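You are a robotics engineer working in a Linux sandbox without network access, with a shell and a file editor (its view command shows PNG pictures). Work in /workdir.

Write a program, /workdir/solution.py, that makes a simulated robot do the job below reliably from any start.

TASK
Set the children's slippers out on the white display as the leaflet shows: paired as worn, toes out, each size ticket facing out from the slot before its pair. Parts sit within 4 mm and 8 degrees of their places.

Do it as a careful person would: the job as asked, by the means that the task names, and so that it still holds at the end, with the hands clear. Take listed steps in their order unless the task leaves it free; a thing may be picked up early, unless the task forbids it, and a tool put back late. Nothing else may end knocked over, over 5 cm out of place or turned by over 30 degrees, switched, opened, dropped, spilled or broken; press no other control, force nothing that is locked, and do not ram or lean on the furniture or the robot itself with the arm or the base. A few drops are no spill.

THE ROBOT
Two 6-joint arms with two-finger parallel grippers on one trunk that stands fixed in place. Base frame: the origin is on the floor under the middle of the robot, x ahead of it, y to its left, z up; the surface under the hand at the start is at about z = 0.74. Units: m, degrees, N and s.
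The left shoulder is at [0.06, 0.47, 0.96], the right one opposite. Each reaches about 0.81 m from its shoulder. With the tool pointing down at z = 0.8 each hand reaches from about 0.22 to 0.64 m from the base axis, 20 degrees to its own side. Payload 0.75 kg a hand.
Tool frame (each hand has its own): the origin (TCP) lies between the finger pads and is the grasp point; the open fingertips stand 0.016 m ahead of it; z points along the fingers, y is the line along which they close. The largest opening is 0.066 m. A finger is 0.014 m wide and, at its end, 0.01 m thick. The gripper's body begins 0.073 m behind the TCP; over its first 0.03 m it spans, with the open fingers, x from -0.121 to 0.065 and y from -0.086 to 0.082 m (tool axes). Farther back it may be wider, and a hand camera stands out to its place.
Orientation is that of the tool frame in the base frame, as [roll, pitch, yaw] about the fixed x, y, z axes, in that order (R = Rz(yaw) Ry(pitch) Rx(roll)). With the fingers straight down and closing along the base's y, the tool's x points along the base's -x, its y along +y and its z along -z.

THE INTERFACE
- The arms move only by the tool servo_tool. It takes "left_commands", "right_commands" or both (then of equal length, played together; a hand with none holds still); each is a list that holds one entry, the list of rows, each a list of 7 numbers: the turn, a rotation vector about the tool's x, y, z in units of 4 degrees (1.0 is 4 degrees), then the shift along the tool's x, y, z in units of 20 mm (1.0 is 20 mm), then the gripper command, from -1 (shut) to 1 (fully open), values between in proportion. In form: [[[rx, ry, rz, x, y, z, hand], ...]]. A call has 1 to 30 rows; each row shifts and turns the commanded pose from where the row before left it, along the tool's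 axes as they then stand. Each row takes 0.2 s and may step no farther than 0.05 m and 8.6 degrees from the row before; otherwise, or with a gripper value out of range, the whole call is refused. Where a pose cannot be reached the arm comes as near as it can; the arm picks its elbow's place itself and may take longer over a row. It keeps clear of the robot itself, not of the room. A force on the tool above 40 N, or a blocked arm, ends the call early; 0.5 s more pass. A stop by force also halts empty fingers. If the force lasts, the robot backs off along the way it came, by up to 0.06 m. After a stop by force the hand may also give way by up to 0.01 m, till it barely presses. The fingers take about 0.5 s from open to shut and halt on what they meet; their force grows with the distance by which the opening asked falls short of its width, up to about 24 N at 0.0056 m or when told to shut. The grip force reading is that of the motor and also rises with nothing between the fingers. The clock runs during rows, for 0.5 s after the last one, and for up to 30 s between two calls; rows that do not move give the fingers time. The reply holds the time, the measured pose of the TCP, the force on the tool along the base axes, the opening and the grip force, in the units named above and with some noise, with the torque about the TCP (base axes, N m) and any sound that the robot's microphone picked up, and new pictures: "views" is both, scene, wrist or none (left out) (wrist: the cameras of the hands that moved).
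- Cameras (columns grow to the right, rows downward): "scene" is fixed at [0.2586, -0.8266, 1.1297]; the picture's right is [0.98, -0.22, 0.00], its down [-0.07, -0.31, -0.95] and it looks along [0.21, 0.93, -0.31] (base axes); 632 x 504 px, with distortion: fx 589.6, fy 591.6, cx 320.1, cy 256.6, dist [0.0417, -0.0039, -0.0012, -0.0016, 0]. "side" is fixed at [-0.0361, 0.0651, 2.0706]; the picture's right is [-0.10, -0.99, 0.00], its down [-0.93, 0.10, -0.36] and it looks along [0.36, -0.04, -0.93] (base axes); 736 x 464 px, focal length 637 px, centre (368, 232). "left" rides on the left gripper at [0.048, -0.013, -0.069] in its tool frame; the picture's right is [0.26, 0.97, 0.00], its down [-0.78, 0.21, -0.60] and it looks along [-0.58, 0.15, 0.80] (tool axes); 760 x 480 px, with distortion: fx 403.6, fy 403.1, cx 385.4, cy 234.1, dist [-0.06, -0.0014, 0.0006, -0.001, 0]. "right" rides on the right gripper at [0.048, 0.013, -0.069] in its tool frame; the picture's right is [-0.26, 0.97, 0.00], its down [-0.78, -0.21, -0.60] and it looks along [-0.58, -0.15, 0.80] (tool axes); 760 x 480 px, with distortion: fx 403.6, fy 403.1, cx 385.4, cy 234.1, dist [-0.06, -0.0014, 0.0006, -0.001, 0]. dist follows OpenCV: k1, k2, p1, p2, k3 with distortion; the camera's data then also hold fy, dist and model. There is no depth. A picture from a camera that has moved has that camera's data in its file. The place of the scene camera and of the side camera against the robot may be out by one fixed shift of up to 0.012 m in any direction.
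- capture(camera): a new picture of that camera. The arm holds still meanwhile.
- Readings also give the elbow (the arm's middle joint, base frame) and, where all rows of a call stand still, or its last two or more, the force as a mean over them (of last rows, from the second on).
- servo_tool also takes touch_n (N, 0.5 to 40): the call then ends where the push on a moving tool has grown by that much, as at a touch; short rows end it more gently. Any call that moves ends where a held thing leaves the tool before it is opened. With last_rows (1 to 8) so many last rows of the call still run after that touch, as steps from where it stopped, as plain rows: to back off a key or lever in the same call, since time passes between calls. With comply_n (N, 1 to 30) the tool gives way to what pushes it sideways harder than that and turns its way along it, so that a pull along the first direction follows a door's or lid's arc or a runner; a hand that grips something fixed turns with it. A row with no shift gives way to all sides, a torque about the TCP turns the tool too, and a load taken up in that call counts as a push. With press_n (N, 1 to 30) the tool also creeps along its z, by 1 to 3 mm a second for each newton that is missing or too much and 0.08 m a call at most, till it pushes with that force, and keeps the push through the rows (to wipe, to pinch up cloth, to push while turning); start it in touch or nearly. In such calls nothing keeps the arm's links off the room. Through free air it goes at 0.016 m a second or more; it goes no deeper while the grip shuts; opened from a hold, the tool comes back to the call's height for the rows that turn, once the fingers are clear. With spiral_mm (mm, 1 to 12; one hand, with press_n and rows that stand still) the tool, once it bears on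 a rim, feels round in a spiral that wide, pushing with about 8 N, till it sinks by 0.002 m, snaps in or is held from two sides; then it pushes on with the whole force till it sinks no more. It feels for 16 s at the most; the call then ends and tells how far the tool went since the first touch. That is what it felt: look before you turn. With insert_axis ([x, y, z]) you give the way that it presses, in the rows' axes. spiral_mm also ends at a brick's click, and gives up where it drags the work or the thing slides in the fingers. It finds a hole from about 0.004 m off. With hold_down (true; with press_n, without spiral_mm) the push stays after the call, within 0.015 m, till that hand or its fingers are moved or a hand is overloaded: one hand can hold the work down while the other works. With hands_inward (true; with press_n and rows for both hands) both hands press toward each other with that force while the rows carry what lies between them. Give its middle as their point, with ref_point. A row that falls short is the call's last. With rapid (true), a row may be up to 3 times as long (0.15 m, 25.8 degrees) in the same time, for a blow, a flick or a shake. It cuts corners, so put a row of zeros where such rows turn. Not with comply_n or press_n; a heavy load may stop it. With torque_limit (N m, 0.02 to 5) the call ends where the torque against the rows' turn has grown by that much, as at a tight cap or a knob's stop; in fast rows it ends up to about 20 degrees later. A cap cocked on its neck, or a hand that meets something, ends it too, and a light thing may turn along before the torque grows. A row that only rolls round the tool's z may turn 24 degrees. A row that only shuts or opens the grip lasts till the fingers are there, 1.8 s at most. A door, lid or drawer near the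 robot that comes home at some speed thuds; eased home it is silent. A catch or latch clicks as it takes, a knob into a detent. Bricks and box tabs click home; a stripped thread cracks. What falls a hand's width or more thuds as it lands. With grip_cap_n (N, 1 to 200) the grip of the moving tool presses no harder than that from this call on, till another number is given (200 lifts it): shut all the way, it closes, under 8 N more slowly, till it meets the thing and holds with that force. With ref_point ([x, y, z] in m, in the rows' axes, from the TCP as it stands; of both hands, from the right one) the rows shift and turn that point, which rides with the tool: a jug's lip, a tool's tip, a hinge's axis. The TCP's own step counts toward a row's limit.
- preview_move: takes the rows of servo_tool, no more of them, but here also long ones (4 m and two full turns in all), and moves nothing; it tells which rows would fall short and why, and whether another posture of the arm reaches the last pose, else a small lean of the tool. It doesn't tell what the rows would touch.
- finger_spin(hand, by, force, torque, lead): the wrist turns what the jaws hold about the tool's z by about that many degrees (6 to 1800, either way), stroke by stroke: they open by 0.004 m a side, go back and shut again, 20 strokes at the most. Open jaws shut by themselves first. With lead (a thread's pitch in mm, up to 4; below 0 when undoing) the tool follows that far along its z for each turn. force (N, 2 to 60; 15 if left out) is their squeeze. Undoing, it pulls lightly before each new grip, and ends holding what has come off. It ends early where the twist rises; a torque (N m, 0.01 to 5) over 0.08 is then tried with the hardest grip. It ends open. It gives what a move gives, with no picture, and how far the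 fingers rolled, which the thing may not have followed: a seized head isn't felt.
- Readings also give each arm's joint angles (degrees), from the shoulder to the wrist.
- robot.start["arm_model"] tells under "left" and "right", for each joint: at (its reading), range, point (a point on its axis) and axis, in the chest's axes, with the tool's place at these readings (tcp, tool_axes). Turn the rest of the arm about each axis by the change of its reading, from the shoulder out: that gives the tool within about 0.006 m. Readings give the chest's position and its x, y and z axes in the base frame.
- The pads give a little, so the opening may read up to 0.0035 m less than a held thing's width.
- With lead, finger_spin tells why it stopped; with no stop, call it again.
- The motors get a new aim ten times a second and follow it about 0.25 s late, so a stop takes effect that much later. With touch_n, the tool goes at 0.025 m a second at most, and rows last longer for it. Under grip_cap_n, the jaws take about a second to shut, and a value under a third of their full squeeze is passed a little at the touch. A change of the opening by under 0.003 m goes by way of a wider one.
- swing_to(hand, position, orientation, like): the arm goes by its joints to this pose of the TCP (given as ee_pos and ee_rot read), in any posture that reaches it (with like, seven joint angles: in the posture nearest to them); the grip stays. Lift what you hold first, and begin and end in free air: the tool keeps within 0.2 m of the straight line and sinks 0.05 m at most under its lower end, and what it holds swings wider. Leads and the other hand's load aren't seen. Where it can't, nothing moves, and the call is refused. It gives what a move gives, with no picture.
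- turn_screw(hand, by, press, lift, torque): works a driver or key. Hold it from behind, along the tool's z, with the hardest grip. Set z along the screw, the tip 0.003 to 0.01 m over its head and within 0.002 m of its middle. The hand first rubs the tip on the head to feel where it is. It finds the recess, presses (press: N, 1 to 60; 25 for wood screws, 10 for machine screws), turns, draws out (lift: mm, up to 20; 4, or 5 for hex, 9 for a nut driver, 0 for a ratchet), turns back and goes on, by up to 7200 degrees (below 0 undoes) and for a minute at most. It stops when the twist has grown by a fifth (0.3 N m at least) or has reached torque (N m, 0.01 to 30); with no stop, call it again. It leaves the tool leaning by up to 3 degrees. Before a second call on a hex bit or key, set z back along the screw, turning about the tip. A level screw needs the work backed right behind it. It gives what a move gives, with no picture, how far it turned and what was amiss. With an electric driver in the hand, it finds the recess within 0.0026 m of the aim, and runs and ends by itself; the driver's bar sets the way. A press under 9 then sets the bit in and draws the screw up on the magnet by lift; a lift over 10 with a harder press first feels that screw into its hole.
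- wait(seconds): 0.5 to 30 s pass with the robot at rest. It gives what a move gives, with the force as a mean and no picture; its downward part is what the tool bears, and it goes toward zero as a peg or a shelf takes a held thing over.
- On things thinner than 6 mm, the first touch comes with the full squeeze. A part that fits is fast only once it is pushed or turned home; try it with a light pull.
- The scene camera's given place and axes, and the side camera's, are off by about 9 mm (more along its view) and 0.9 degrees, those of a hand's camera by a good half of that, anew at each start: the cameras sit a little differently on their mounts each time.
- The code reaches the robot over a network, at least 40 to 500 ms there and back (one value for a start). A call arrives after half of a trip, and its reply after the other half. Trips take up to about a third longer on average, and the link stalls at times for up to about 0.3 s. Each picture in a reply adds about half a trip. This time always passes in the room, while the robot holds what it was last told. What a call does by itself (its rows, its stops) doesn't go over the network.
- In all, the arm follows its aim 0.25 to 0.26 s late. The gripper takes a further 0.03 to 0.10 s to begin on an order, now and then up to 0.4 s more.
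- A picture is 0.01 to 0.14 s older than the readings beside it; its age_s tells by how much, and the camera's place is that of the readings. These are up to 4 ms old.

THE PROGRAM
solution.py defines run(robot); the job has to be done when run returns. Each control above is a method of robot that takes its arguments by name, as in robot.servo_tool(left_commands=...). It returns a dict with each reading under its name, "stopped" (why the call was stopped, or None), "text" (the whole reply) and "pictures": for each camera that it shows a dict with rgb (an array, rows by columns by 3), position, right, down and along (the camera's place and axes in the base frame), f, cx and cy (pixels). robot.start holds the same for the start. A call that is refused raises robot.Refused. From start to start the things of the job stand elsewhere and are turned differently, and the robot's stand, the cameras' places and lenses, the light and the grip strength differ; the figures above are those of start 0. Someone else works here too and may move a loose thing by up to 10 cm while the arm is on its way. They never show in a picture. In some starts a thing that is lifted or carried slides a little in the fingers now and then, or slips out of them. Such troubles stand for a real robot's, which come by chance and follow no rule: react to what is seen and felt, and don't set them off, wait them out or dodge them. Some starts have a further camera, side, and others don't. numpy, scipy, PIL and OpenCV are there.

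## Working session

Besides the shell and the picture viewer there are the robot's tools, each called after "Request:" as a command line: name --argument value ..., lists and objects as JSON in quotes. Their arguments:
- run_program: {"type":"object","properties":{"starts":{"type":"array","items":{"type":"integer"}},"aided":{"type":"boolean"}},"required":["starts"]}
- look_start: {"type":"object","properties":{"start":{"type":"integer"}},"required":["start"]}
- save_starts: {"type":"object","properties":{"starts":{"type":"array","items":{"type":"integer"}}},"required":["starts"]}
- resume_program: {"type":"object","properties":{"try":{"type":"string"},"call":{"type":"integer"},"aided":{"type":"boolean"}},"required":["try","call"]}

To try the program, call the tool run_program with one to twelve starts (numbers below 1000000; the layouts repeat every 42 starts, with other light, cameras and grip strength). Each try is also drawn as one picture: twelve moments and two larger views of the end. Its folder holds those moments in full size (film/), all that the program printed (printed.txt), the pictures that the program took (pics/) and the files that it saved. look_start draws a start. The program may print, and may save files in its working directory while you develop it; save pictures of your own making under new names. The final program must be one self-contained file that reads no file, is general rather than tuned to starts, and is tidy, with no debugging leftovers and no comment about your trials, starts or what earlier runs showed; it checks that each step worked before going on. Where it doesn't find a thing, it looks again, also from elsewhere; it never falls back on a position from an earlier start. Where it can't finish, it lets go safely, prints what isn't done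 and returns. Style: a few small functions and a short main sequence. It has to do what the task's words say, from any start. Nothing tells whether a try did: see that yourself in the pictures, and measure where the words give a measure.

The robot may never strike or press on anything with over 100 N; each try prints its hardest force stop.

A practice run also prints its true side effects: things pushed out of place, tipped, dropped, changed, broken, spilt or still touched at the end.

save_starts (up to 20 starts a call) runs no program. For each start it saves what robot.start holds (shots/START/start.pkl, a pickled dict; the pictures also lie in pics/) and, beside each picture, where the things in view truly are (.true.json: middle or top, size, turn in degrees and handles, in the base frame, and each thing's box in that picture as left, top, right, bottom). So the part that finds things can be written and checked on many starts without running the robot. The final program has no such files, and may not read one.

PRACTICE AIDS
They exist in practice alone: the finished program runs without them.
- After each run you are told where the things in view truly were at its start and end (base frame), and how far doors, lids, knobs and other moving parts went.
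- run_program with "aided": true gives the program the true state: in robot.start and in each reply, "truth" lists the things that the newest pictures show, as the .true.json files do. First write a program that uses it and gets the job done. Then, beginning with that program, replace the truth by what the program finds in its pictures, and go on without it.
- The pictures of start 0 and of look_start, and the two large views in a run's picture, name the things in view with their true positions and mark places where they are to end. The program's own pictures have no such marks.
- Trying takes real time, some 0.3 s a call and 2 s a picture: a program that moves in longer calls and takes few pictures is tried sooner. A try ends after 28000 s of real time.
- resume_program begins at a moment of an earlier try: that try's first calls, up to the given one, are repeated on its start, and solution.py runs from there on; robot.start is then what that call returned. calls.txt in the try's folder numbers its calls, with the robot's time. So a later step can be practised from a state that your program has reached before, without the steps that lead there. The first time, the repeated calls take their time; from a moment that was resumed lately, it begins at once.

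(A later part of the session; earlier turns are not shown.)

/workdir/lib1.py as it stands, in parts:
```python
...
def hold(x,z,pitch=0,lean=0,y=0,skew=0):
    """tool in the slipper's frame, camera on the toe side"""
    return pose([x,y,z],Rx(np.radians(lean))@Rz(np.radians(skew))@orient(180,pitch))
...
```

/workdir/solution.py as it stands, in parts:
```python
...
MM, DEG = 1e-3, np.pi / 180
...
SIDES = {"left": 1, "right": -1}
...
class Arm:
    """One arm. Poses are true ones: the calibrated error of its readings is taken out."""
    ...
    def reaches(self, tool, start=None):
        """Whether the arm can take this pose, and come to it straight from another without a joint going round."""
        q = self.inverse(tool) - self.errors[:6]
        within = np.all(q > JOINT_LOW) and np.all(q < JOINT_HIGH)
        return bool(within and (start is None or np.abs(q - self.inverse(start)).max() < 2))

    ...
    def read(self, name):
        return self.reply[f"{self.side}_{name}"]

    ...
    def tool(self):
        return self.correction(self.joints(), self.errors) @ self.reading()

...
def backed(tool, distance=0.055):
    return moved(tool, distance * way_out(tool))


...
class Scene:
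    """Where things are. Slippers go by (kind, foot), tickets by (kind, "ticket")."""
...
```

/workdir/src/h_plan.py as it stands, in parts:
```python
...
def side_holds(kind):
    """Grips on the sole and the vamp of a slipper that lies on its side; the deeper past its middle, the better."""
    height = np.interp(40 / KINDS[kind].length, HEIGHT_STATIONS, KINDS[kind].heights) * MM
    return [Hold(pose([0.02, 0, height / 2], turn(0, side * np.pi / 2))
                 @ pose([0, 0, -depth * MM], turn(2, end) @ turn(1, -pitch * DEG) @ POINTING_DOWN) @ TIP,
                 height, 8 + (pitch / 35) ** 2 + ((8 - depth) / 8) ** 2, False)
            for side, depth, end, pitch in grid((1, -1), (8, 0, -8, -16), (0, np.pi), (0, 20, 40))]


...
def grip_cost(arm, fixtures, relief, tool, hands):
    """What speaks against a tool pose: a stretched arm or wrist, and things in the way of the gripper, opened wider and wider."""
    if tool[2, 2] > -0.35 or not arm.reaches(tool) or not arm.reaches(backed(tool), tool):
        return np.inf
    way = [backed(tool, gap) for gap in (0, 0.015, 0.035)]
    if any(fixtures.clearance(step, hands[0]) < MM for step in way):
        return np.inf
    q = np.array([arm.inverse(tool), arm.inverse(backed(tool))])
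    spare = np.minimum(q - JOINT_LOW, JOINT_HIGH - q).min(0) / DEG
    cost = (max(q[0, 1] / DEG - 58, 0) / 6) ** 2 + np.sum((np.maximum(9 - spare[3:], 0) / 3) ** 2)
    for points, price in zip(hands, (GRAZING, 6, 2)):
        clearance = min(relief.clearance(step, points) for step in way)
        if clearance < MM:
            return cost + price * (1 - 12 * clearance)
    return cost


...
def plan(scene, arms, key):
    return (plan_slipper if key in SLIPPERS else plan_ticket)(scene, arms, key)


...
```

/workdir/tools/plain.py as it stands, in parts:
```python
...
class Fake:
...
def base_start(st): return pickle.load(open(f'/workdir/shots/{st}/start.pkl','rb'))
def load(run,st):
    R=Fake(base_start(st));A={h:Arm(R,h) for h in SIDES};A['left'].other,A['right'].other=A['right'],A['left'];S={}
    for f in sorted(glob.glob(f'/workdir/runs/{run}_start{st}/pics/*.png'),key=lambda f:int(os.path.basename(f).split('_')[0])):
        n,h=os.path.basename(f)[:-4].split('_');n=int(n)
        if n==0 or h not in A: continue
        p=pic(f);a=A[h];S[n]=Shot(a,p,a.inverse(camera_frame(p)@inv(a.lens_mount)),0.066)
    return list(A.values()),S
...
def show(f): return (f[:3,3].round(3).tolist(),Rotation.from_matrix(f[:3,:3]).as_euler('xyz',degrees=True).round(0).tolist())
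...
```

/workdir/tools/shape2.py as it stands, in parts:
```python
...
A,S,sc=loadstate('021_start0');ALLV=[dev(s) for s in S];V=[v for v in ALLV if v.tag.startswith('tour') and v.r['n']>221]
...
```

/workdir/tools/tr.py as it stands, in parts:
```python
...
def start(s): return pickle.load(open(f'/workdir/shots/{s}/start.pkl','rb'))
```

View /workdir/v/r43a.png

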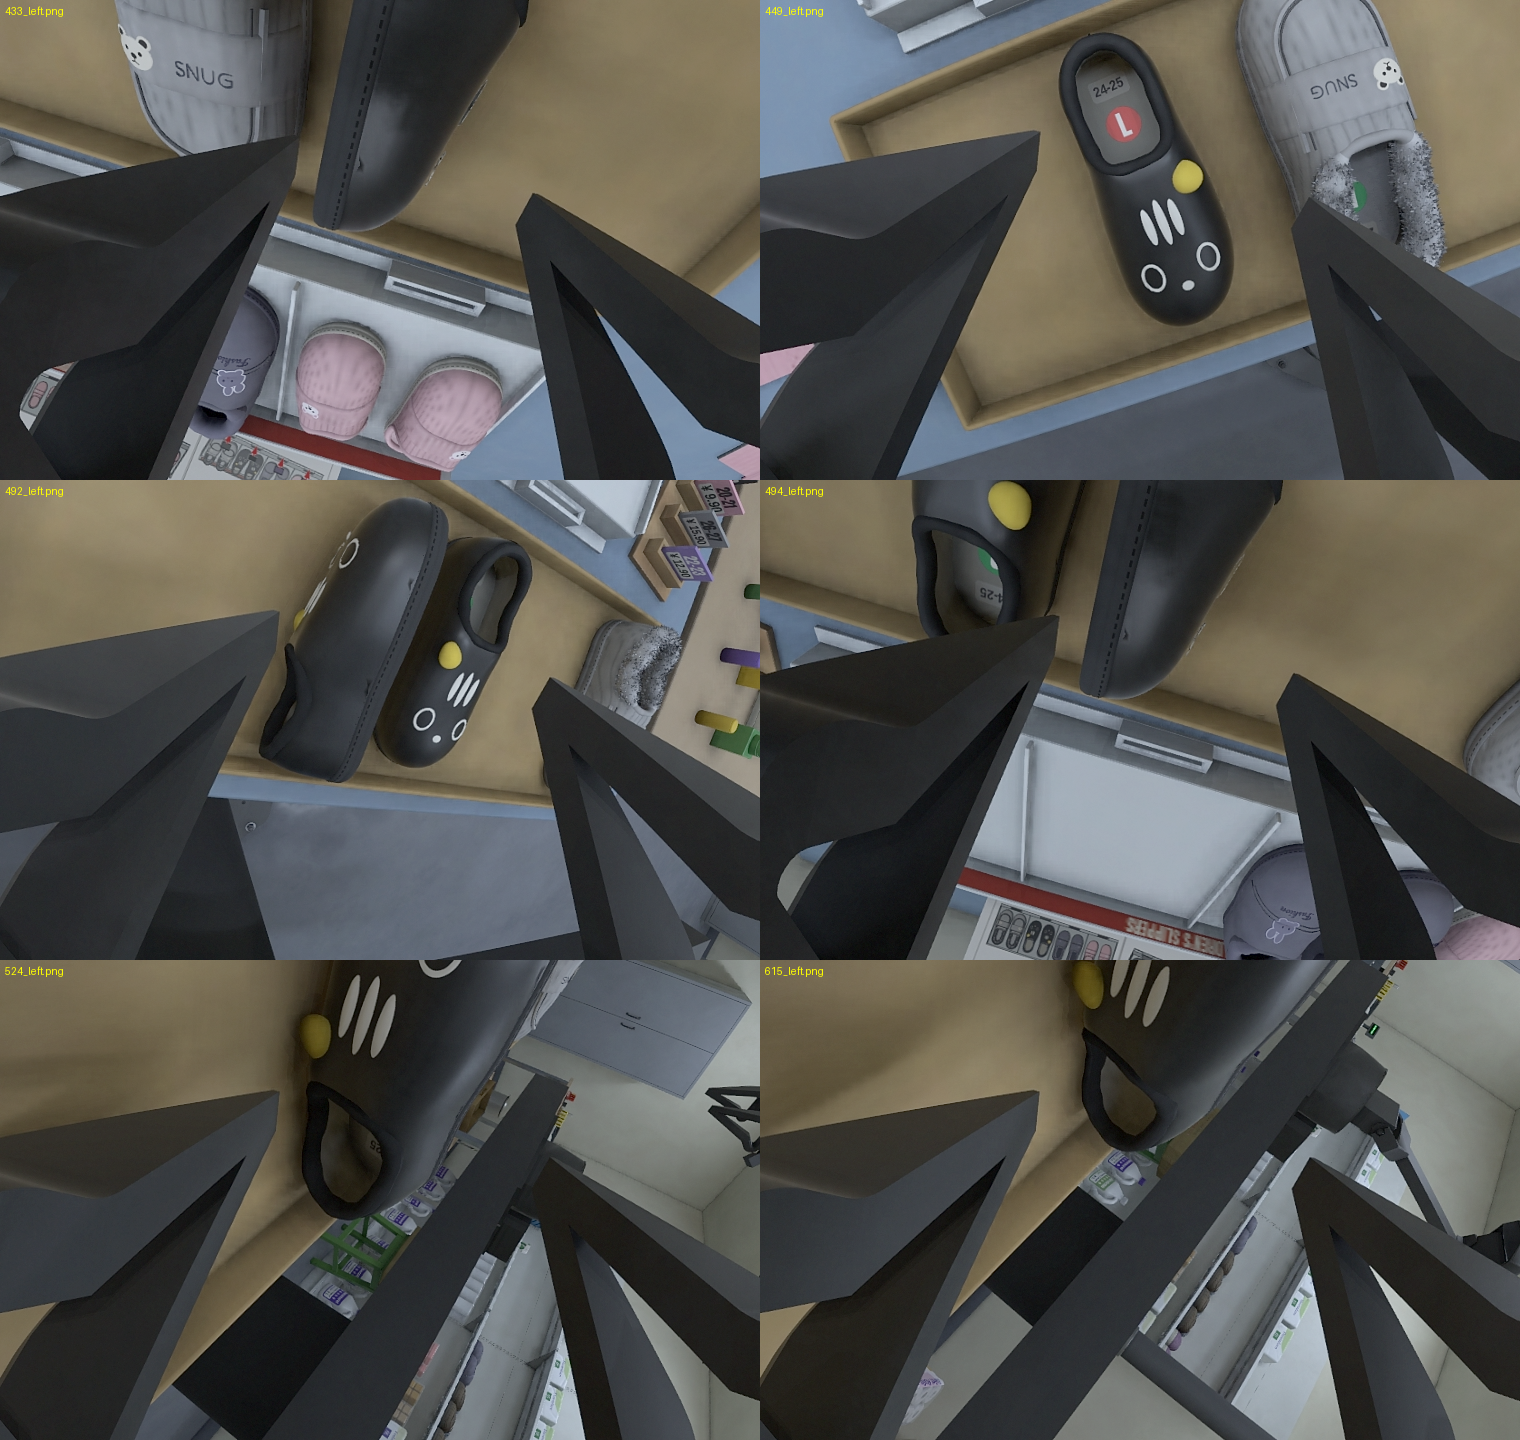

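```bash
cd /workdir; python3 - <<'E'
p='src/h_plan.py';s=open(p).read()
old="""                 height, 8 + (pitch / 35) ** 2 + ((8 - depth) / 8) ** 2, False)"""
new="""                 height + min(depth, 0) * MM / 6, 8 + (pitch / 35) ** 2 + ((8 - depth) / 8) ** 2, False)"""
assert old in s;s=s.replace(old,new)
old="""    if tool[2, 2] > -0.35 or not arm.reaches(tool) or not arm.reaches(backed(tool), tool):
"""
new="""    too_flat = tool[2, 2] > -0.35 or abs(tool[2, 1]) > 0.8
    if too_flat or not arm.reaches(tool) or not arm.reaches(backed(tool), tool):
"""
assert old in s;s=s.replace(old,new)
open(p,'w').write(s)
E
cat > /tmp/d6.py <<'E'
exec(open('/workdir/tools/plain.py').read())
R=Fake(base_start(91));A=[Arm(R,h) for h in SIDES];A[0].other,A[1].other=A[1],A[0]
e,w,d=pickle.load(open('/workdir/sc91.pkl','rb'));sc=Scene();sc.__dict__.update(d)
for a,x in zip(A,e): a.errors=x
key=('black','left');c,legs=plan(sc,A,key);print(c)
for l in legs: print(l.arm.side,show(l.hold.frame),l.hold.width,show(l.place))
E
python3 /tmp/d6.py; rm -rf src_bak10; cp -r src src_bak10; cat src/[a-y]_*.py > solution.py; python3 -m pyflakes solution.py; python3 -c "import ast;ast.parse(open('solution.py').read())"; wc solution.py; diff -r src_bak9 src
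```

```text
30.828813150005697
left ([0.022, 0.026, 0.023], [-90.0, 0.0, -180.0]) 0.044904111209701274 ([0.431, 0.406, 0.76], [40.0, 0.0, -0.0])
left ([-0.005, -0.001, 0.043], [-174.0, 0.0, 0.0]) 0.059000000000000004 ([0.431, 0.346, 0.76], [-40.0, -0.0, 180.0])
left ([0.012, -0.011, 0.039], [-142.0, 35.0, 24.0]) 0.059000000000000004 ([0.656, 0.01, 0.768], [0.0, -0.0, -178.0])
 1754 11526 88974 solution.py
diff -r src_bak9/c_vision.py src/c_vision.py
194,195c194,195
< def search(picture, patches, yaws):
<     """The place on the table where a mosaic best shows a pattern.
---
> def search(picture, patches, yaws, count):
>     """The places on the table, well apart, where a mosaic best shows a pattern.
199c199
<     best, reach = (-np.inf, None), np.arange(-110, 111) * MAP_CELL / MM
---
>     scores, places, reach = [], [], np.arange(-110, 111) * MAP_CELL / MM
204,208c204,210
<         score = sum(cv2.filter2D(picture[..., k], -1, kernel[..., k], borderType=cv2.BORDER_REPLICATE) for k in range(3))
<         i, j = np.unravel_index(score.argmax(), score.shape)
<         if score[i, j] > best[0]:
<             best = score[i, j], pose([MAP_X[i], MAP_Y[j], TABLE_Z], turn(2, yaw))
<     return best[1]
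---
>         scores.append(sum(cv2.filter2D(picture[..., k], -1, kernel[..., k], borderType=cv2.BORDER_REPLICATE) for k in range(3)))
>     scores = np.array(scores)
>     for _ in range(count):
>         k, i, j = np.unravel_index(scores.argmax(), scores.shape)
>         places.append(pose([MAP_X[i], MAP_Y[j], TABLE_Z], turn(2, yaws[k])))
>         scores[:, np.hypot(MAP_X[:, None] - MAP_X[i], MAP_Y - MAP_Y[j]) < 0.08] = -np.inf
>     return places
diff -r src_bak9/g_scene.py src/g_scene.py
189c189,190
<         upper = apply(found.frame, SLIPPERS[key].points[22:34, 3:11].reshape(-1, 3))
---
>         lit = np.argsort(SLIPPERS[key].normals[28, :14] @ found.frame[2, :3])[-8:]  # the part of the vamp that faces up
>         upper = apply(found.frame, SLIPPERS[key].points[22:34, lit].reshape(-1, 3))
195,197c196,198
< def find_fixture(views, picture, pattern, edges, yaws):
<     seed = search(picture, pattern, yaws * DEG)
<     starts = [seed @ pose(shift * MM) for shift in grid((-10, 0, 10), (-5, 5), [0])]
---
> def find_fixture(views, picture, pattern, edges, yaws, candidates=1):
>     seeds = search(picture, pattern, yaws * DEG, candidates)
>     starts = [seed @ pose(shift * MM) for seed in seeds for shift in grid((-10, 0, 10), (-5, 5), [0])]
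461c462
<     return find_fixture(views, mosaic(views, 0.755), HOLDER_PATTERN, HOLDER_EDGES, np.arange(-90, 90, 6)).frame
---
>     return find_fixture(views, mosaic(views, 0.755), HOLDER_PATTERN, HOLDER_EDGES, np.arange(-90, 90, 6), 4).frame
diff -r src_bak9/h_plan.py src/h_plan.py
30c30
<     """Grips on the sole and the vamp of a slipper that lies on its side."""
---
>     """Grips on the sole and the vamp of a slipper that lies on its side; the deeper past its middle, the better."""
33,35c33,35
<                  @ pose([0, 0, -0.008], turn(2, end) @ turn(1, -pitch * DEG) @ POINTING_DOWN) @ TIP,
<                  height, 8 + (pitch / 35) ** 2, False)
<             for side, end, pitch in grid((1, -1), (0, np.pi), (0, 20, 40))]
---
>                  @ pose([0, 0, -depth * MM], turn(2, end) @ turn(1, -pitch * DEG) @ POINTING_DOWN) @ TIP,
>                  height + min(depth, 0) * MM / 6, 8 + (pitch / 35) ** 2 + ((8 - depth) / 8) ** 2, False)
>             for side, depth, end, pitch in grid((1, -1), (8, 0, -8, -16), (0, np.pi), (0, 20, 40))]
59c59,60
<     if tool[2, 2] > -0.35 or not arm.reaches(tool) or not arm.reaches(backed(tool), tool):
---
>     too_flat = tool[2, 2] > -0.35 or abs(tool[2, 1]) > 0.8
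>     if too_flat or not arm.reaches(tool) or not arm.reaches(backed(tool), tool):
88,91c89,93
< def tipped_stops(key, stops):
<     """Poses in which a slipper stands on an edge of its sole, and from which it settles on the sole."""
<     rolls = [turn(0, angle * DEG) for angle in (-40, 40)]
<     return [stop @ pose(-(SKINS[key] @ roll[2]).min() * UP, roll) for stop in stops for roll in rolls]
---
> def tipped_stops(scene, key, stops):
>     """Free poses in which a slipper stands on an edge of its sole, and from which it settles on the sole."""
>     rolls, relief = [turn(0, angle * DEG) for angle in (-40, 40)], scene.relief([key])
>     tipped = [stop @ pose(-(SKINS[key] @ roll[2]).min() * UP, roll) for stop in stops for roll in rolls]
>     return [stop for stop in tipped if relief.clearance(stop, SKINS[key]) > -0.003]
139c141
<         holds, stops = holds + side_holds(key[0]), stops + tipped_stops(key, stops)
---
>         holds, stops = holds + side_holds(key[0]), stops + tipped_stops(scene, key, stops)
diff -r src_bak9/i_moves.py src/i_moves.py
15,16c15,18
<         views = [look_at(arms, relief, frame)]
<         views += [look_at(arms, relief, frame, unlike=views)] if scene.in_place(key) or scene.is_propped(frame) else []
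---
>         above = frame[2, :3]
>         views = [look_at(arms, relief, frame, above)]
>         if scene.in_place(key) or scene.is_propped(frame):
>             views.append(look_at(arms, relief, frame, UP + 2 * above, unlike=views))
84c86
<     release(scene, arm, place)
---
>     release(scene, arm, scene.standing(place[:3, 3], heading(place)))
99,101c101,106
< def check_reach(arm, place):
<     if not arm.reaches(place @ inv(arm.held), arm.goal):
<         raise Trouble(f"the {name(arm.load)} has turned too far in the fingers")
---
> def within_reach(arm, places):
>     """The first of these places to which the arm can bring a ticket as it now sits in the fingers."""
>     for place in places:
>         if arm.reaches(place @ inv(arm.held), arm.goal):
>             return place
>     raise Trouble(f"the {name(arm.load)} has turned too far in the fingers")
123,124c128
<         place = scene.tray @ in_tray
<         check_reach(arm, place)
---
>         place = within_reach(arm, [scene.tray @ pose([0, y * SIDES[arm.side], 0]) @ in_tray for y in np.arange(0, 0.11, 0.02)])
139c143
<         check_reach(arm, place)
---
>         within_reach(arm, [place])
diff -r src_bak9/k_main.py src/k_main.py
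57a58,59
>         for other in keys:  # their poses may have been misjudged: they are sought anew
>             scene.lose(other)
73a76
>     loose = any(key in TICKETS and not scene.in_slot(scene.things[key]) for key in astray)  # it may hide a slotted one
78c81
<     elif unchecked:
---
>     elif unchecked and not loose:
python3.13: No module named pyflakes
```

Request:
run_program --starts '[133,147,82,84,103,153]'

```text
start 133: the program ran to its end; ended at 3520 s after 1667 calls; force stops 1, the hardest at 40 N; side effects: none; picture: runs/044_start133/film.png
truly, at the start (base frame, m): small right-foot pink mule middle [0.431, 0.303, 0.765], turned -96.0 degrees; small left-foot pink mule middle [0.428, 0.012, 0.765], turned 95.0 degrees; pink size ticket middle [0.645, -0.291, 0.767], turned -101.0 degrees; small right-foot purple rabbit slipper middle [0.426, -0.182, 0.768], turned 84.0 degrees; small left-foot purple rabbit slipper middle [0.429, 0.109, 0.768], turned -87.0 degrees; purple size ticket middle [0.574, -0.277, 0.767], turned -101.0 degrees; small right-foot black cat slipper middle [0.427, -0.085, 0.769], turned -94.0 degrees; small left-foot black cat slipper middle [0.419, 0.391, 0.77], turned 88.0 degrees; black size ticket middle [0.68, -0.299, 0.767], turned -101.0 degrees; small right-foot grey bear slipper middle [0.43, 0.206, 0.773], turned 87.0 degrees; small left-foot grey bear slipper middle [0.425, -0.279, 0.773], turned -89.0 degrees; grey size ticket middle [0.61, -0.284, 0.767], turned -101.0 degrees; long carton tray middle [0.428, 0.06, 0.753], turned -91.0 degrees; red-dot baby slipper middle [0.41, 0.525, 0.756], turned -87.0 degrees; ticket holder middle [0.627, -0.288, 0.75], turned -101.0 degrees
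truly, at the end (base frame, m): small right-foot pink mule middle [0.655, 0.398, 0.791], turned -96.0 degrees; small left-foot pink mule middle [0.654, 0.325, 0.791], turned -84.0 degrees; pink size ticket middle [0.556, 0.363, 0.765], turned -90.0 degrees; small right-foot purple rabbit slipper middle [0.657, 0.241, 0.794], turned -93.0 degrees; small left-foot purple rabbit slipper middle [0.655, 0.168, 0.794], turned -86.0 degrees; purple size ticket middle [0.557, 0.204, 0.765], turned -90.0 degrees; small right-foot black cat slipper middle [0.656, 0.084, 0.795], turned -92.0 degrees; small left-foot black cat slipper middle [0.656, 0.011, 0.796], turned -88.0 degrees; black size ticket middle [0.557, 0.047, 0.765], turned -90.0 degrees; small right-foot grey bear slipper middle [0.656, -0.072, 0.799], turned -92.0 degrees; small left-foot grey bear slipper middle [0.654, -0.15, 0.799], turned -88.0 degrees; grey size ticket middle [0.555, -0.112, 0.765], turned -90.0 degrees; red-dot baby slipper middle [0.41, 0.525, 0.756], turned -87.0 degrees; green scent jar middle [0.45, -0.59, 0.77], turned -91.0 degrees; yellow scent wick middle [0.46, -0.5, 0.762], turned 90.0 degrees; pink gift box right inner wall middle [0.453, 0.609, 0.741], turned to 0.0 degrees (shut 90.0, open 0.0)
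truly, parts that move: pink gift box right front ear turns from 90 (shut) to 0 (open) degrees: -0 at the start, -0 to -0 on the way, -0 at the end; pink gift box right inner wall turns from 90 (shut) to 0 (open) degrees: 0 at the start, 0 to 0 on the way, 0 at the end; pink gift box right wall top turns from 90 (shut) to 0 (open) degrees: 0 at the start, 0 to 0 on the way, 0 at the end; pink gift box right back ear turns from 90 (shut) to 0 (open) degrees: 0 at the start, 0 to 0 on the way, 0 at the end; pink gift box front wall turns from 90 (shut) to 0 (open) degrees: 0 at the start, 0 to 0 on the way, 0 at the end; pink gift box right lid wing turns from 90 (shut) to 0 (open) degrees: 0 at the start, 0 to 0 on the way, 0 at the end; pink gift box right outer wall turns from 90 (shut) to 0 (open) degrees: 0 at the start, 0 to 0 on the way, 0 at the end
Setback: the right purple slipper seems to have been moved.
Setback: the right purple slipper is not where it was.
Setback: the left arm was stopped: stopped in row 12 (left hand): the held thing left the tool; the commanded pose is now the measured one.
Setback: the left black slipper is not where it was.
Setback: the left arm was stopped: stopped in row 15 (left hand): the held thing left the tool; the commanded pose is now the measured one.
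Setback: there is no way to bring the left black slipper to its place.
Setback: the left black slipper is not where it was.
Setback: there is no way to bring the left black slipper to its place.
Setback: there is no way to bring the left black slipper to its place.
Setback: there is no way to bring the left black slipper to its place.
Setback: there is no way to bring the left black slipper to its place.
Setback: there is no way to bring the left black slipper to its place.
Setback: there is no way to bring the left black slipper to its place.
Setback: the black ticket does not show in the fingers.
Setback: the black ticket does not show in the fingers.
Setback: the black ticket does not show in the fingers.
Setback: there is no way to bring the left black slipper to its place.
Setback: the left black slipper is not where it was.
Setback: the left arm was stopped: stopped in row 17 (left hand): the held thing left the tool; the commanded pose is now the measured one.
All slippers and tickets are in place.

start 147: the program ran to its end; ended at 1750 s after 838 calls; force stops 0; side effects: none; picture: runs/044_start147/film.png
truly, at the start (base frame, m): small right-foot pink mule middle [0.44, 0.306, 0.765], turned -95.0 degrees; small left-foot pink mule middle [0.439, 0.015, 0.765], turned 96.0 degrees; pink size ticket middle [0.677, -0.316, 0.767], turned -88.0 degrees; small right-foot purple rabbit slipper middle [0.438, -0.178, 0.768], turned 85.0 degrees; small left-foot purple rabbit slipper middle [0.439, 0.113, 0.768], turned -86.0 degrees; purple size ticket middle [0.605, -0.318, 0.767], turned -88.0 degrees; small right-foot black cat slipper middle [0.438, -0.082, 0.769], turned -93.0 degrees; small left-foot black cat slipper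 middle [0.441, 0.403, 0.77], turned 94.0 degrees; black size ticket middle [0.713, -0.315, 0.767], turned -88.0 degrees; small right-foot grey bear slipper middle [0.44, 0.21, 0.773], turned 88.0 degrees; small left-foot grey bear slipper middle [0.437, -0.275, 0.773], turned -88.0 degrees; grey size ticket middle [0.641, -0.317, 0.767], turned -88.0 degrees; long carton tray middle [0.439, 0.064, 0.753], turned -90.0 degrees; ticket holder middle [0.659, -0.317, 0.75], turned -88.0 degrees
truly, at the end (base frame, m): small right-foot pink mule middle [0.656, 0.397, 0.791], turned -96.0 degrees; small left-foot pink mule middle [0.656, 0.324, 0.791], turned -86.0 degrees; pink size ticket middle [0.556, 0.362, 0.765], turned -90.0 degrees; small right-foot purple rabbit slipper middle [0.656, 0.24, 0.794], turned -93.0 degrees; small left-foot purple rabbit slipper middle [0.656, 0.165, 0.794], turned -86.0 degrees; purple size ticket middle [0.557, 0.204, 0.765], turned -90.0 degrees; small right-foot black cat slipper middle [0.656, 0.083, 0.795], turned -92.0 degrees; small left-foot black cat slipper middle [0.655, 0.009, 0.796], turned -87.0 degrees; black size ticket middle [0.556, 0.046, 0.765], turned -90.0 degrees; small right-foot grey bear slipper middle [0.658, -0.074, 0.799], turned -94.0 degrees; small left-foot grey bear slipper middle [0.654, -0.149, 0.799], turned -83.0 degrees; grey size ticket middle [0.556, -0.112, 0.765], turned -90.0 degrees; red-dot baby slipper middle [0.41, 0.525, 0.756], turned -87.0 degrees; green scent jar middle [0.45, -0.59, 0.77], turned -91.0 degrees; yellow scent wick middle [0.46, -0.5, 0.762], turned 90.0 degrees; pink gift box right front ear middle [0.362, 0.683, 0.741], turned to -0.0 degrees (shut 90.0, open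 0.0)
truly, parts that move: pink gift box right front ear turns from 90 (shut) to 0 (open) degrees: -0 at the start, -0 to -0 on the way, -0 at the end; pink gift box right inner wall turns from 90 (shut) to 0 (open) degrees: 0 at the start, 0 to 0 on the way, 0 at the end; pink gift box right wall top turns from 90 (shut) to 0 (open) degrees: 0 at the start, 0 to 0 on the way, 0 at the end; pink gift box right back ear turns from 90 (shut) to 0 (open) degrees: 0 at the start, 0 to 0 on the way, 0 at the end; pink gift box right outer wall turns from 90 (shut) to 0 (open) degrees: 0 at the start, 0 to 0 on the way, 0 at the end; pink gift box right lid wing turns from 90 (shut) to 0 (open) degrees: 0 at the start, 0 to 0 on the way, 0 at the end
All slippers and tickets are in place.

start 82: the program ran to its end; ended at 1384 s after 718 calls; force stops 0; side effects: none; picture: runs/044_start82/film.png
truly, at the start (base frame, m): small right-foot pink mule middle [0.376, 0.335, 0.765], turned -92.0 degrees; small left-foot pink mule middle [0.39, 0.044, 0.765], turned 99.0 degrees; pink size ticket middle [0.679, -0.252, 0.767], turned -112.0 degrees; small right-foot purple rabbit slipper middle [0.398, -0.149, 0.768], turned 88.0 degrees; small left-foot purple rabbit slipper middle [0.385, 0.141, 0.768], turned -83.0 degrees; purple size ticket middle [0.612, -0.225, 0.767], turned -112.0 degrees; small right-foot black cat slipper middle [0.394, -0.053, 0.769], turned -90.0 degrees; small left-foot black cat slipper middle [0.372, 0.432, 0.77], turned 97.0 degrees; black size ticket middle [0.712, -0.265, 0.767], turned -112.0 degrees; small right-foot grey bear slipper middle [0.381, 0.238, 0.773], turned 91.0 degrees; small left-foot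 grey bear slipper middle [0.403, -0.246, 0.773], turned -85.0 degrees; grey size ticket middle [0.646, -0.238, 0.767], turned -112.0 degrees; green scent jar middle [0.4, -0.54, 0.77], turned -91.0 degrees; long carton tray middle [0.387, 0.093, 0.753], turned -87.0 degrees; tester base middle [0.48, -0.72, 0.754], turned -90.0 degrees; yellow scent jar middle [0.495, -0.54, 0.77], turned -80.0 degrees
truly, at the end (base frame, m): small right-foot pink mule middle [0.606, 0.449, 0.791], turned -96.0 degrees; small left-foot pink mule middle [0.605, 0.375, 0.791], turned -84.0 degrees; pink size ticket middle [0.506, 0.412, 0.765], turned -90.0 degrees; small right-foot purple rabbit slipper middle [0.603, 0.292, 0.794], turned -93.0 degrees; small left-foot purple rabbit slipper middle [0.605, 0.216, 0.794], turned -86.0 degrees; purple size ticket middle [0.506, 0.254, 0.765], turned -90.0 degrees; small right-foot black cat slipper middle [0.604, 0.134, 0.795], turned -93.0 degrees; small left-foot black cat slipper middle [0.604, 0.058, 0.796], turned -87.0 degrees; black size ticket middle [0.506, 0.096, 0.765], turned -90.0 degrees; small right-foot grey bear slipper middle [0.606, -0.025, 0.799], turned -93.0 degrees; small left-foot grey bear slipper middle [0.606, -0.097, 0.799], turned -89.0 degrees; grey size ticket middle [0.506, -0.062, 0.765], turned -90.0 degrees; red-dot baby slipper middle [0.36, 0.575, 0.756], turned -87.0 degrees; green scent jar middle [0.4, -0.54, 0.77], turned -91.0 degrees; yellow scent wick middle [0.41, -0.45, 0.762], turned 90.0 degrees; pink gift box right inner wall middle [0.403, 0.659, 0.741], turned to 0.0 degrees (shut 90.0, open 0.0)
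truly, parts that move: pink gift box right inner wall turns from 90 (shut) to 0 (open) degrees: 0 at the start, 0 to 0 on the way, 0 at the end; pink gift box right front ear turns from 90 (shut) to 0 (open) degrees: -0 at the start, -0 to -0 on the way, -0 at the end; pink gift box right wall top turns from 90 (shut) to 0 (open) degrees: 0 at the start, 0 to 0 on the way, 0 at the end
All slippers and tickets are in place.

start 84: the program ran to its end; ended at 3029 s after 1427 calls; force stops 1, the hardest at 40 N; side effects: none; picture: runs/044_start84/film.png
truly, at the start (base frame, m): small right-foot pink mule middle [0.387, 0.242, 0.765], turned -95.0 degrees; small left-foot pink mule middle [0.388, -0.049, 0.765], turned 96.0 degrees; pink size ticket middle [0.597, -0.338, 0.767], turned -90.0 degrees; small right-foot purple rabbit slipper middle [0.388, -0.242, 0.768], turned 85.0 degrees; small left-foot purple rabbit slipper middle [0.387, 0.049, 0.768], turned -86.0 degrees; purple size ticket middle [0.525, -0.338, 0.767], turned -90.0 degrees; small right-foot black cat slipper middle [0.387, -0.146, 0.769], turned -93.0 degrees; small left-foot black cat slipper middle [0.388, 0.339, 0.77], turned 94.0 degrees; black size ticket middle [0.633, -0.337, 0.767], turned -90.0 degrees; small right-foot grey bear slipper middle [0.388, 0.146, 0.773], turned 88.0 degrees; small left-foot grey bear slipper middle [0.387, -0.339, 0.773], turned -88.0 degrees; grey size ticket middle [0.561, -0.338, 0.767], turned -90.0 degrees; long carton tray middle [0.388, 0.0, 0.753], turned -90.0 degrees; ticket holder middle [0.579, -0.338, 0.75], turned -90.0 degrees; yellow scent wick middle [0.41, -0.55, 0.762], turned 90.0 degrees
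truly, at the end (base frame, m): small right-foot pink mule middle [0.604, 0.348, 0.791], turned -96.0 degrees; small left-foot pink mule middle [0.606, 0.275, 0.791], turned -84.0 degrees; pink size ticket middle [0.507, 0.312, 0.765], turned -90.0 degrees; small right-foot purple rabbit slipper middle [0.606, 0.191, 0.794], turned -94.0 degrees; small left-foot purple rabbit slipper middle [0.606, 0.117, 0.794], turned -87.0 degrees; purple size ticket middle [0.507, 0.154, 0.765], turned -90.0 degrees; small right-foot black cat slipper middle [0.605, 0.034, 0.795], turned -94.0 degrees; small left-foot black cat slipper middle [0.435, 0.243, 0.78], turned 146.0 degrees; black size ticket middle [0.505, -0.004, 0.765], turned -90.0 degrees; small right-foot grey bear slipper middle [0.606, -0.124, 0.799], turned -92.0 degrees; small left-foot grey bear slipper middle [0.605, -0.198, 0.799], turned -89.0 degrees; grey size ticket middle [0.506, -0.162, 0.765], turned -90.0 degrees; red-dot baby slipper middle [0.36, 0.475, 0.756], turned -87.0 degrees; yellow scent wick middle [0.41, -0.55, 0.762], turned 90.0 degrees; pink gift box right front ear middle [0.312, 0.633, 0.741], turned to -0.0 degrees (shut 90.0, open 0.0); pink gift box right inner wall middle [0.403, 0.559, 0.741], turned to 0.0 degrees (shut 90.0, open 0.0)
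truly, parts that move: pink gift box right front ear turns from 90 (shut) to 0 (open) degrees: -0 at the start, -0 to -0 on the way, -0 at the end; pink gift box right inner wall turns from 90 (shut) to 0 (open) degrees: 0 at the start, 0 to 0 on the way, 0 at the end; pink gift box right wall top turns from 90 (shut) to 0 (open) degrees: 0 at the start, 0 to 0 on the way, 0 at the end; pink gift box right back ear turns from 90 (shut) to 0 (open) degrees: 0 at the start, 0 to 0 on the way, 0 at the end; pink gift box right outer wall turns from 90 (shut) to 0 (open) degrees: 0 at the start, 0 to 0 on the way, 0 at the end; pink gift box right lid wing turns from 90 (shut) to 0 (open) degrees: 0 at the start, 0 to 0 on the way, 0 at the end
Setback: the left arm was stopped: stopped in row 15 (left hand): the held thing left the tool; the commanded pose is now the measured one.
Setback: the pink ticket does not show in the fingers.
Setback: the pink ticket is not where it was.
Setback: the pink ticket has turned too far in the fingers.
Setback: the pink ticket is not well in the fingers.
Setback: the pink ticket is not where it was.
Setback: the left arm has not followed.
Setback: the pink ticket is not where it was.
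Setback: the pink ticket was not found.
Setback: the pink ticket was not found.
Setback: the black ticket is not well in the fingers.
Setback: the black ticket is not well in the fingers.
Setback: the right arm has not followed.
Not in place: left black slipper

start 103: the program ran to its end; ended at 1410 s after 719 calls; force stops 0; side effects: none; picture: runs/044_start103/film.png
truly, at the start (base frame, m): small right-foot pink mule middle [0.374, 0.19, 0.765], turned -95.0 degrees; small left-foot pink mule middle [0.373, -0.101, 0.765], turned 96.0 degrees; pink size ticket middle [0.712, -0.361, 0.767], turned -68.0 degrees; small right-foot purple rabbit slipper middle [0.372, -0.294, 0.768], turned 85.0 degrees; small left-foot purple rabbit slipper middle [0.374, -0.003, 0.768], turned -86.0 degrees; purple size ticket middle [0.645, -0.387, 0.767], turned -68.0 degrees; small right-foot black cat slipper middle [0.373, -0.198, 0.769], turned -93.0 degrees; small left-foot black cat slipper middle [0.375, 0.287, 0.77], turned 94.0 degrees; black size ticket middle [0.745, -0.347, 0.767], turned -68.0 degrees; small right-foot grey bear slipper middle [0.374, 0.094, 0.773], turned 88.0 degrees; small left-foot grey bear slipper middle [0.372, -0.391, 0.773], turned -88.0 degrees; grey size ticket middle [0.678, -0.374, 0.767], turned -68.0 degrees; green scent jar middle [0.4, -0.69, 0.77], turned -91.0 degrees; yellow scent wick middle [0.41, -0.6, 0.762], turned 90.0 degrees; yellow scent jar middle [0.495, -0.69, 0.77], turned -80.0 degrees; purple scent wick middle [0.495, -0.6, 0.762], turned 90.0 degrees
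truly, at the end (base frame, m): small right-foot pink mule middle [0.605, 0.299, 0.791], turned -96.0 degrees; small left-foot pink mule middle [0.606, 0.225, 0.791], turned -84.0 degrees; pink size ticket middle [0.506, 0.262, 0.765], turned -90.0 degrees; small right-foot purple rabbit slipper middle [0.605, 0.142, 0.794], turned -94.0 degrees; small left-foot purple rabbit slipper middle [0.605, 0.066, 0.794], turned -86.0 degrees; purple size ticket middle [0.507, 0.104, 0.765], turned -90.0 degrees; small right-foot black cat slipper middle [0.605, -0.017, 0.795], turned -92.0 degrees; small left-foot black cat slipper middle [0.605, -0.092, 0.796], turned -87.0 degrees; black size ticket middle [0.507, -0.054, 0.765], turned -90.0 degrees; small right-foot grey bear slipper middle [0.606, -0.174, 0.799], turned -93.0 degrees; small left-foot grey bear slipper middle [0.606, -0.248, 0.799], turned -88.0 degrees; grey size ticket middle [0.506, -0.212, 0.765], turned -90.0 degrees; pink gift box right front ear middle [0.312, 0.583, 0.741], turned to -0.0 degrees (shut 90.0, open 0.0); yellow scent wick middle [0.41, -0.6, 0.762], turned 90.0 degrees; red-dot baby slipper middle [0.36, 0.425, 0.756], turned -87.0 degrees; pink gift box right wall top middle [0.403, 0.542, 0.741], turned to 0.0 degrees (shut 90.0, open 0.0)
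truly, parts that move: pink gift box right front ear turns from 90 (shut) to 0 (open) degrees: -0 at the start, -0 to -0 on the way, -0 at the end; pink gift box right wall top turns from 90 (shut) to 0 (open) degrees: 0 at the start, 0 to 0 on the way, 0 at the end; pink gift box right inner wall turns from 90 (shut) to 0 (open) degrees: 0 at the start, 0 to 0 on the way, 0 at the end; pink gift box right outer wall turns from 90 (shut) to 0 (open) degrees: 0 at the start, 0 to 0 on the way, 0 at the end; pink gift box right back ear turns from 90 (shut) to 0 (open) degrees: 0 at the start, 0 to 0 on the way, 0 at the end; pink gift box right lid wing turns from 90 (shut) to 0 (open) degrees: 0 at the start, 0 to 0 on the way, 0 at the end
All slippers and tickets are in place.

start 153: the program ran to its end; ended at 1796 s after 873 calls; force stops 0; side effects: none; picture: runs/044_start153/film.png
truly, at the start (base frame, m): small right-foot pink mule middle [0.398, 0.248, 0.765], turned 100.0 degrees; small left-foot pink mule middle [0.416, -0.044, 0.765], turned 96.0 degrees; pink size ticket middle [0.69, -0.348, 0.767], turned -95.0 degrees; small right-foot purple rabbit slipper middle [0.416, -0.237, 0.768], turned 85.0 degrees; small left-foot purple rabbit slipper middle [0.416, 0.054, 0.768], turned -86.0 degrees; purple size ticket middle [0.618, -0.341, 0.767], turned -95.0 degrees; small right-foot black cat slipper middle [0.416, -0.141, 0.769], turned -93.0 degrees; small left-foot black cat slipper middle [0.416, 0.344, 0.77], turned 94.0 degrees; black size ticket middle [0.725, -0.351, 0.767], turned -95.0 degrees; small right-foot grey bear slipper middle [0.416, 0.151, 0.773], turned 88.0 degrees; small left-foot grey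 bear slipper middle [0.416, -0.334, 0.773], turned -88.0 degrees; grey size ticket middle [0.654, -0.344, 0.767], turned -95.0 degrees; green scent jar middle [0.45, -0.64, 0.77], turned -91.0 degrees; yellow scent wick middle [0.46, -0.55, 0.762], turned 90.0 degrees; yellow scent jar middle [0.545, -0.64, 0.77], turned -80.0 degrees; tester base middle [0.53, -0.82, 0.754], turned -90.0 degrees
truly, at the end (base frame, m): small right-foot pink mule middle [0.656, 0.349, 0.791], turned -96.0 degrees; small left-foot pink mule middle [0.655, 0.275, 0.791], turned -84.0 degrees; pink size ticket middle [0.557, 0.312, 0.765], turned -90.0 degrees; small right-foot purple rabbit slipper middle [0.657, 0.19, 0.794], turned -94.0 degrees; small left-foot purple rabbit slipper middle [0.655, 0.117, 0.794], turned -87.0 degrees; purple size ticket middle [0.557, 0.155, 0.765], turned -90.0 degrees; small right-foot black cat slipper middle [0.654, 0.034, 0.795], turned -92.0 degrees; small left-foot black cat slipper middle [0.654, -0.041, 0.796], turned -87.0 degrees; black size ticket middle [0.557, -0.004, 0.765], turned -90.0 degrees; small right-foot grey bear slipper middle [0.655, -0.124, 0.799], turned -92.0 degrees; small left-foot grey bear slipper middle [0.655, -0.198, 0.799], turned -88.0 degrees; grey size ticket middle [0.556, -0.161, 0.765], turned -90.0 degrees; red-dot baby slipper middle [0.41, 0.475, 0.756], turned -87.0 degrees; pink gift box right front ear middle [0.362, 0.633, 0.741], turned to -0.0 degrees (shut 90.0, open 0.0); yellow scent wick middle [0.46, -0.55, 0.762], turned 90.0 degrees; pink gift box right inner wall middle [0.453, 0.559, 0.741], turned to 0.0 degrees (shut 90.0, open 0.0)
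truly, parts that move: pink gift box right front ear turns from 90 (shut) to 0 (open) degrees: -0 at the start, -0 to -0 on the way, -0 at the end; pink gift box right inner wall turns from 90 (shut) to 0 (open) degrees: 0 at the start, 0 to 0 on the way, 0 at the end; pink gift box right wall top turns from 90 (shut) to 0 (open) degrees: 0 at the start, 0 to 0 on the way, 0 at the end; pink gift box right outer wall turns from 90 (shut) to 0 (open) degrees: 0 at the start, 0 to 0 on the way, 0 at the end; pink gift box right back ear turns from 90 (shut) to 0 (open) degrees: 0 at the start, 0 to 0 on the way, 0 at the end; pink gift box right lid wing turns from 90 (shut) to 0 (open) degrees: 0 at the start, 0 to 0 on the way, 0 at the end
Setback: the black ticket has turned too far in the fingers.
All slippers and tickets are in place.
```

```bash
cd /workdir; ls runs/044_start84 runs/044_start84/film; head -c 1500 runs/044_start84/calls.txt; echo; grep -n -i "stopped\|left the" runs/044_start84/calls.txt | cut -c1-220 | head -60; ls runs/044_start84/pics/*.png | wc -l; nproc; (python3 - <<'E'
exec(open('/workdir/tools/plain.py').read())
import shutil
print(os.path.exists('/workdir/shots/84/start.pkl'),os.path.exists('/workdir/shots/133/start.pkl'))
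E
)
```

```text
runs/044_start84:
calls.txt
film
film.png
pics
printed.txt
solution.py

runs/044_start84/film:
00_0s.png
01_51s.png
02_138s.png
03_260s.png
04_420s.png
05_800s.png
06_993s.png
07_1362s.png
08_1679s.png
09_2070s.png
10_2841s.png
11_3029s.png
1 5.4 s servo_tool
2 9.9 s servo_tool
3 13.7 s servo_tool
4 15.0 s servo_tool
5 15.4 s capture
6 17.7 s servo_tool
7 19.0 s servo_tool
8 19.4 s capture
9 22.6 s servo_tool
10 23.9 s servo_tool
11 24.3 s capture
12 30.7 s servo_tool
13 32.0 s servo_tool
14 32.4 s capture
15 39.7 s servo_tool
16 43.6 s servo_tool
17 45.0 s servo_tool
18 45.4 s capture
19 49.4 s servo_tool
20 50.7 s servo_tool
21 51.1 s capture
22 54.3 s servo_tool
23 55.6 s servo_tool
24 56.0 s capture
25 59.0 s servo_tool
26 60.3 s servo_tool
27 60.7 s capture
28 64.3 s servo_tool
29 65.6 s servo_tool
30 66.0 s capture
31 72.8 s servo_tool
32 74.1 s servo_tool
33 74.6 s capture
34 76.7 s servo_tool
35 78.0 s servo_tool
36 78.5 s capture
37 81.6 s servo_tool
38 83.0 s servo_tool
39 83.4 s capture
40 85.7 s servo_tool
41 87.1 s servo_tool
42 87.5 s capture
43 92.5 s servo_tool
44 96.2 s servo_tool
45 97.5 s servo_tool
46 97.9 s capture
47 100.1 s servo_tool
48 101.4 s servo_tool
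49 101.9 s capture
50 105.0 s servo_tool
51 106.3 s servo_tool
52 106.7 s capture
53 113.1 s servo_tool
54 114.4 s servo_tool
55 114.9 s capture
56 122.0 s servo_tool
57 127.2 s servo_tool
58 128.5 s servo_tool
59 128.9 s capture
60 132.9 s servo_tool
61 134.2 s servo_tool
62 134.6 s capture
63 137.8 s servo_tool
64 139.1 s servo_tool
65 139.5 s capture
66 142.5 s servo_tool
67 143.8 s servo_tool
68 144.2 s capture
69 147.8 s servo_tool
70 149.1 s servo_tool
71 149.5 s capture
72 156.3 s servo_tool
73 157.6 s servo_tool
74 158.1 s captur
296
2
False False
```

View /workdir/runs/044_start84/film.png

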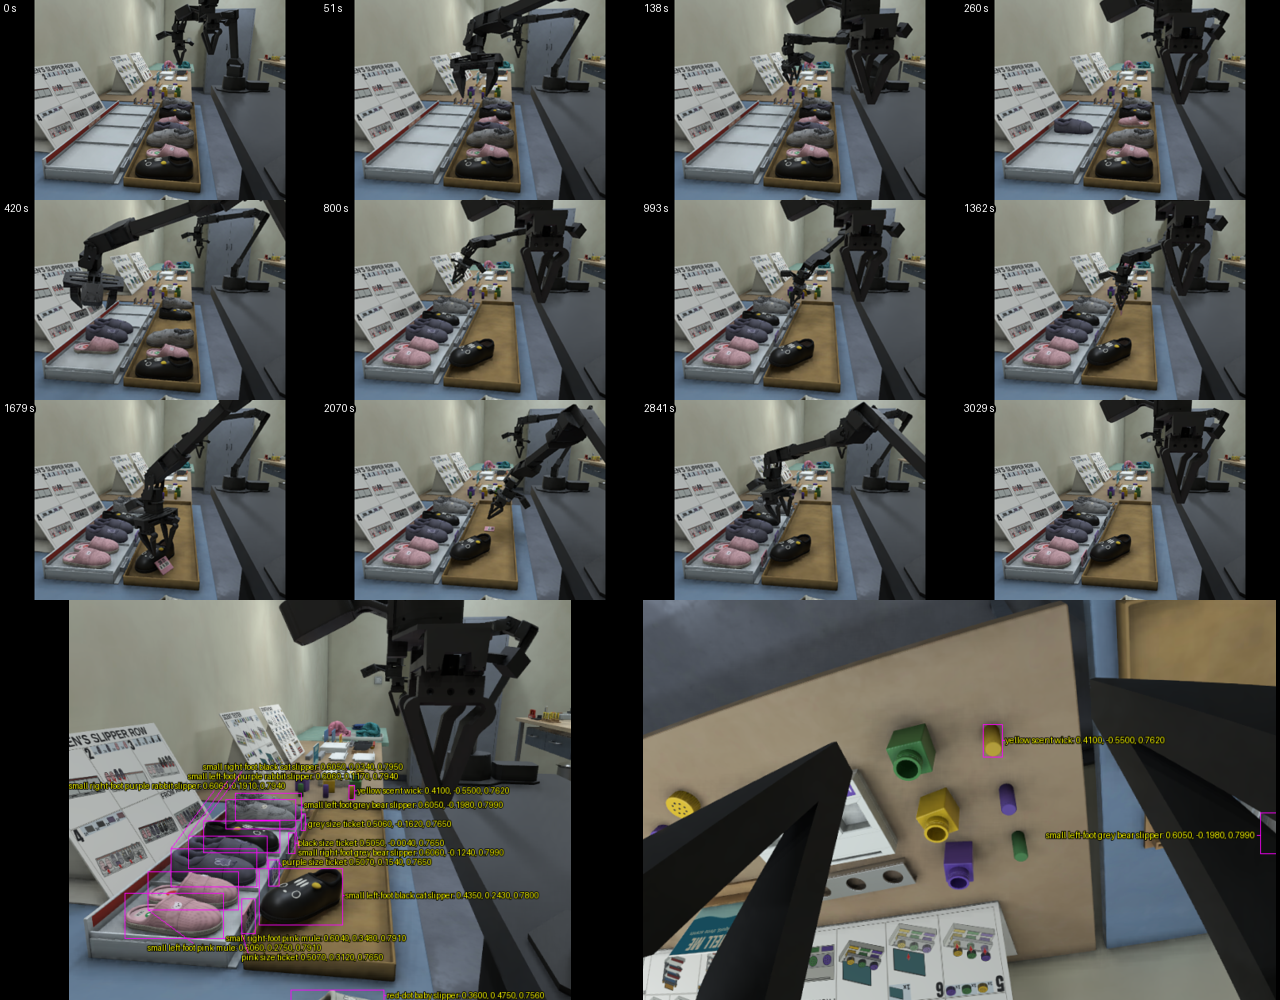

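Request:
save_starts --starts '[84,133]'

```text
shots/84: start.pkl, pics/000_scene.true.json, pics/000_right.true.json, pics/000_left.true.json, pics/000_side.true.json
shots/133: start.pkl, pics/000_scene.true.json, pics/000_right.true.json, pics/000_left.true.json, pics/000_side.true.json
```

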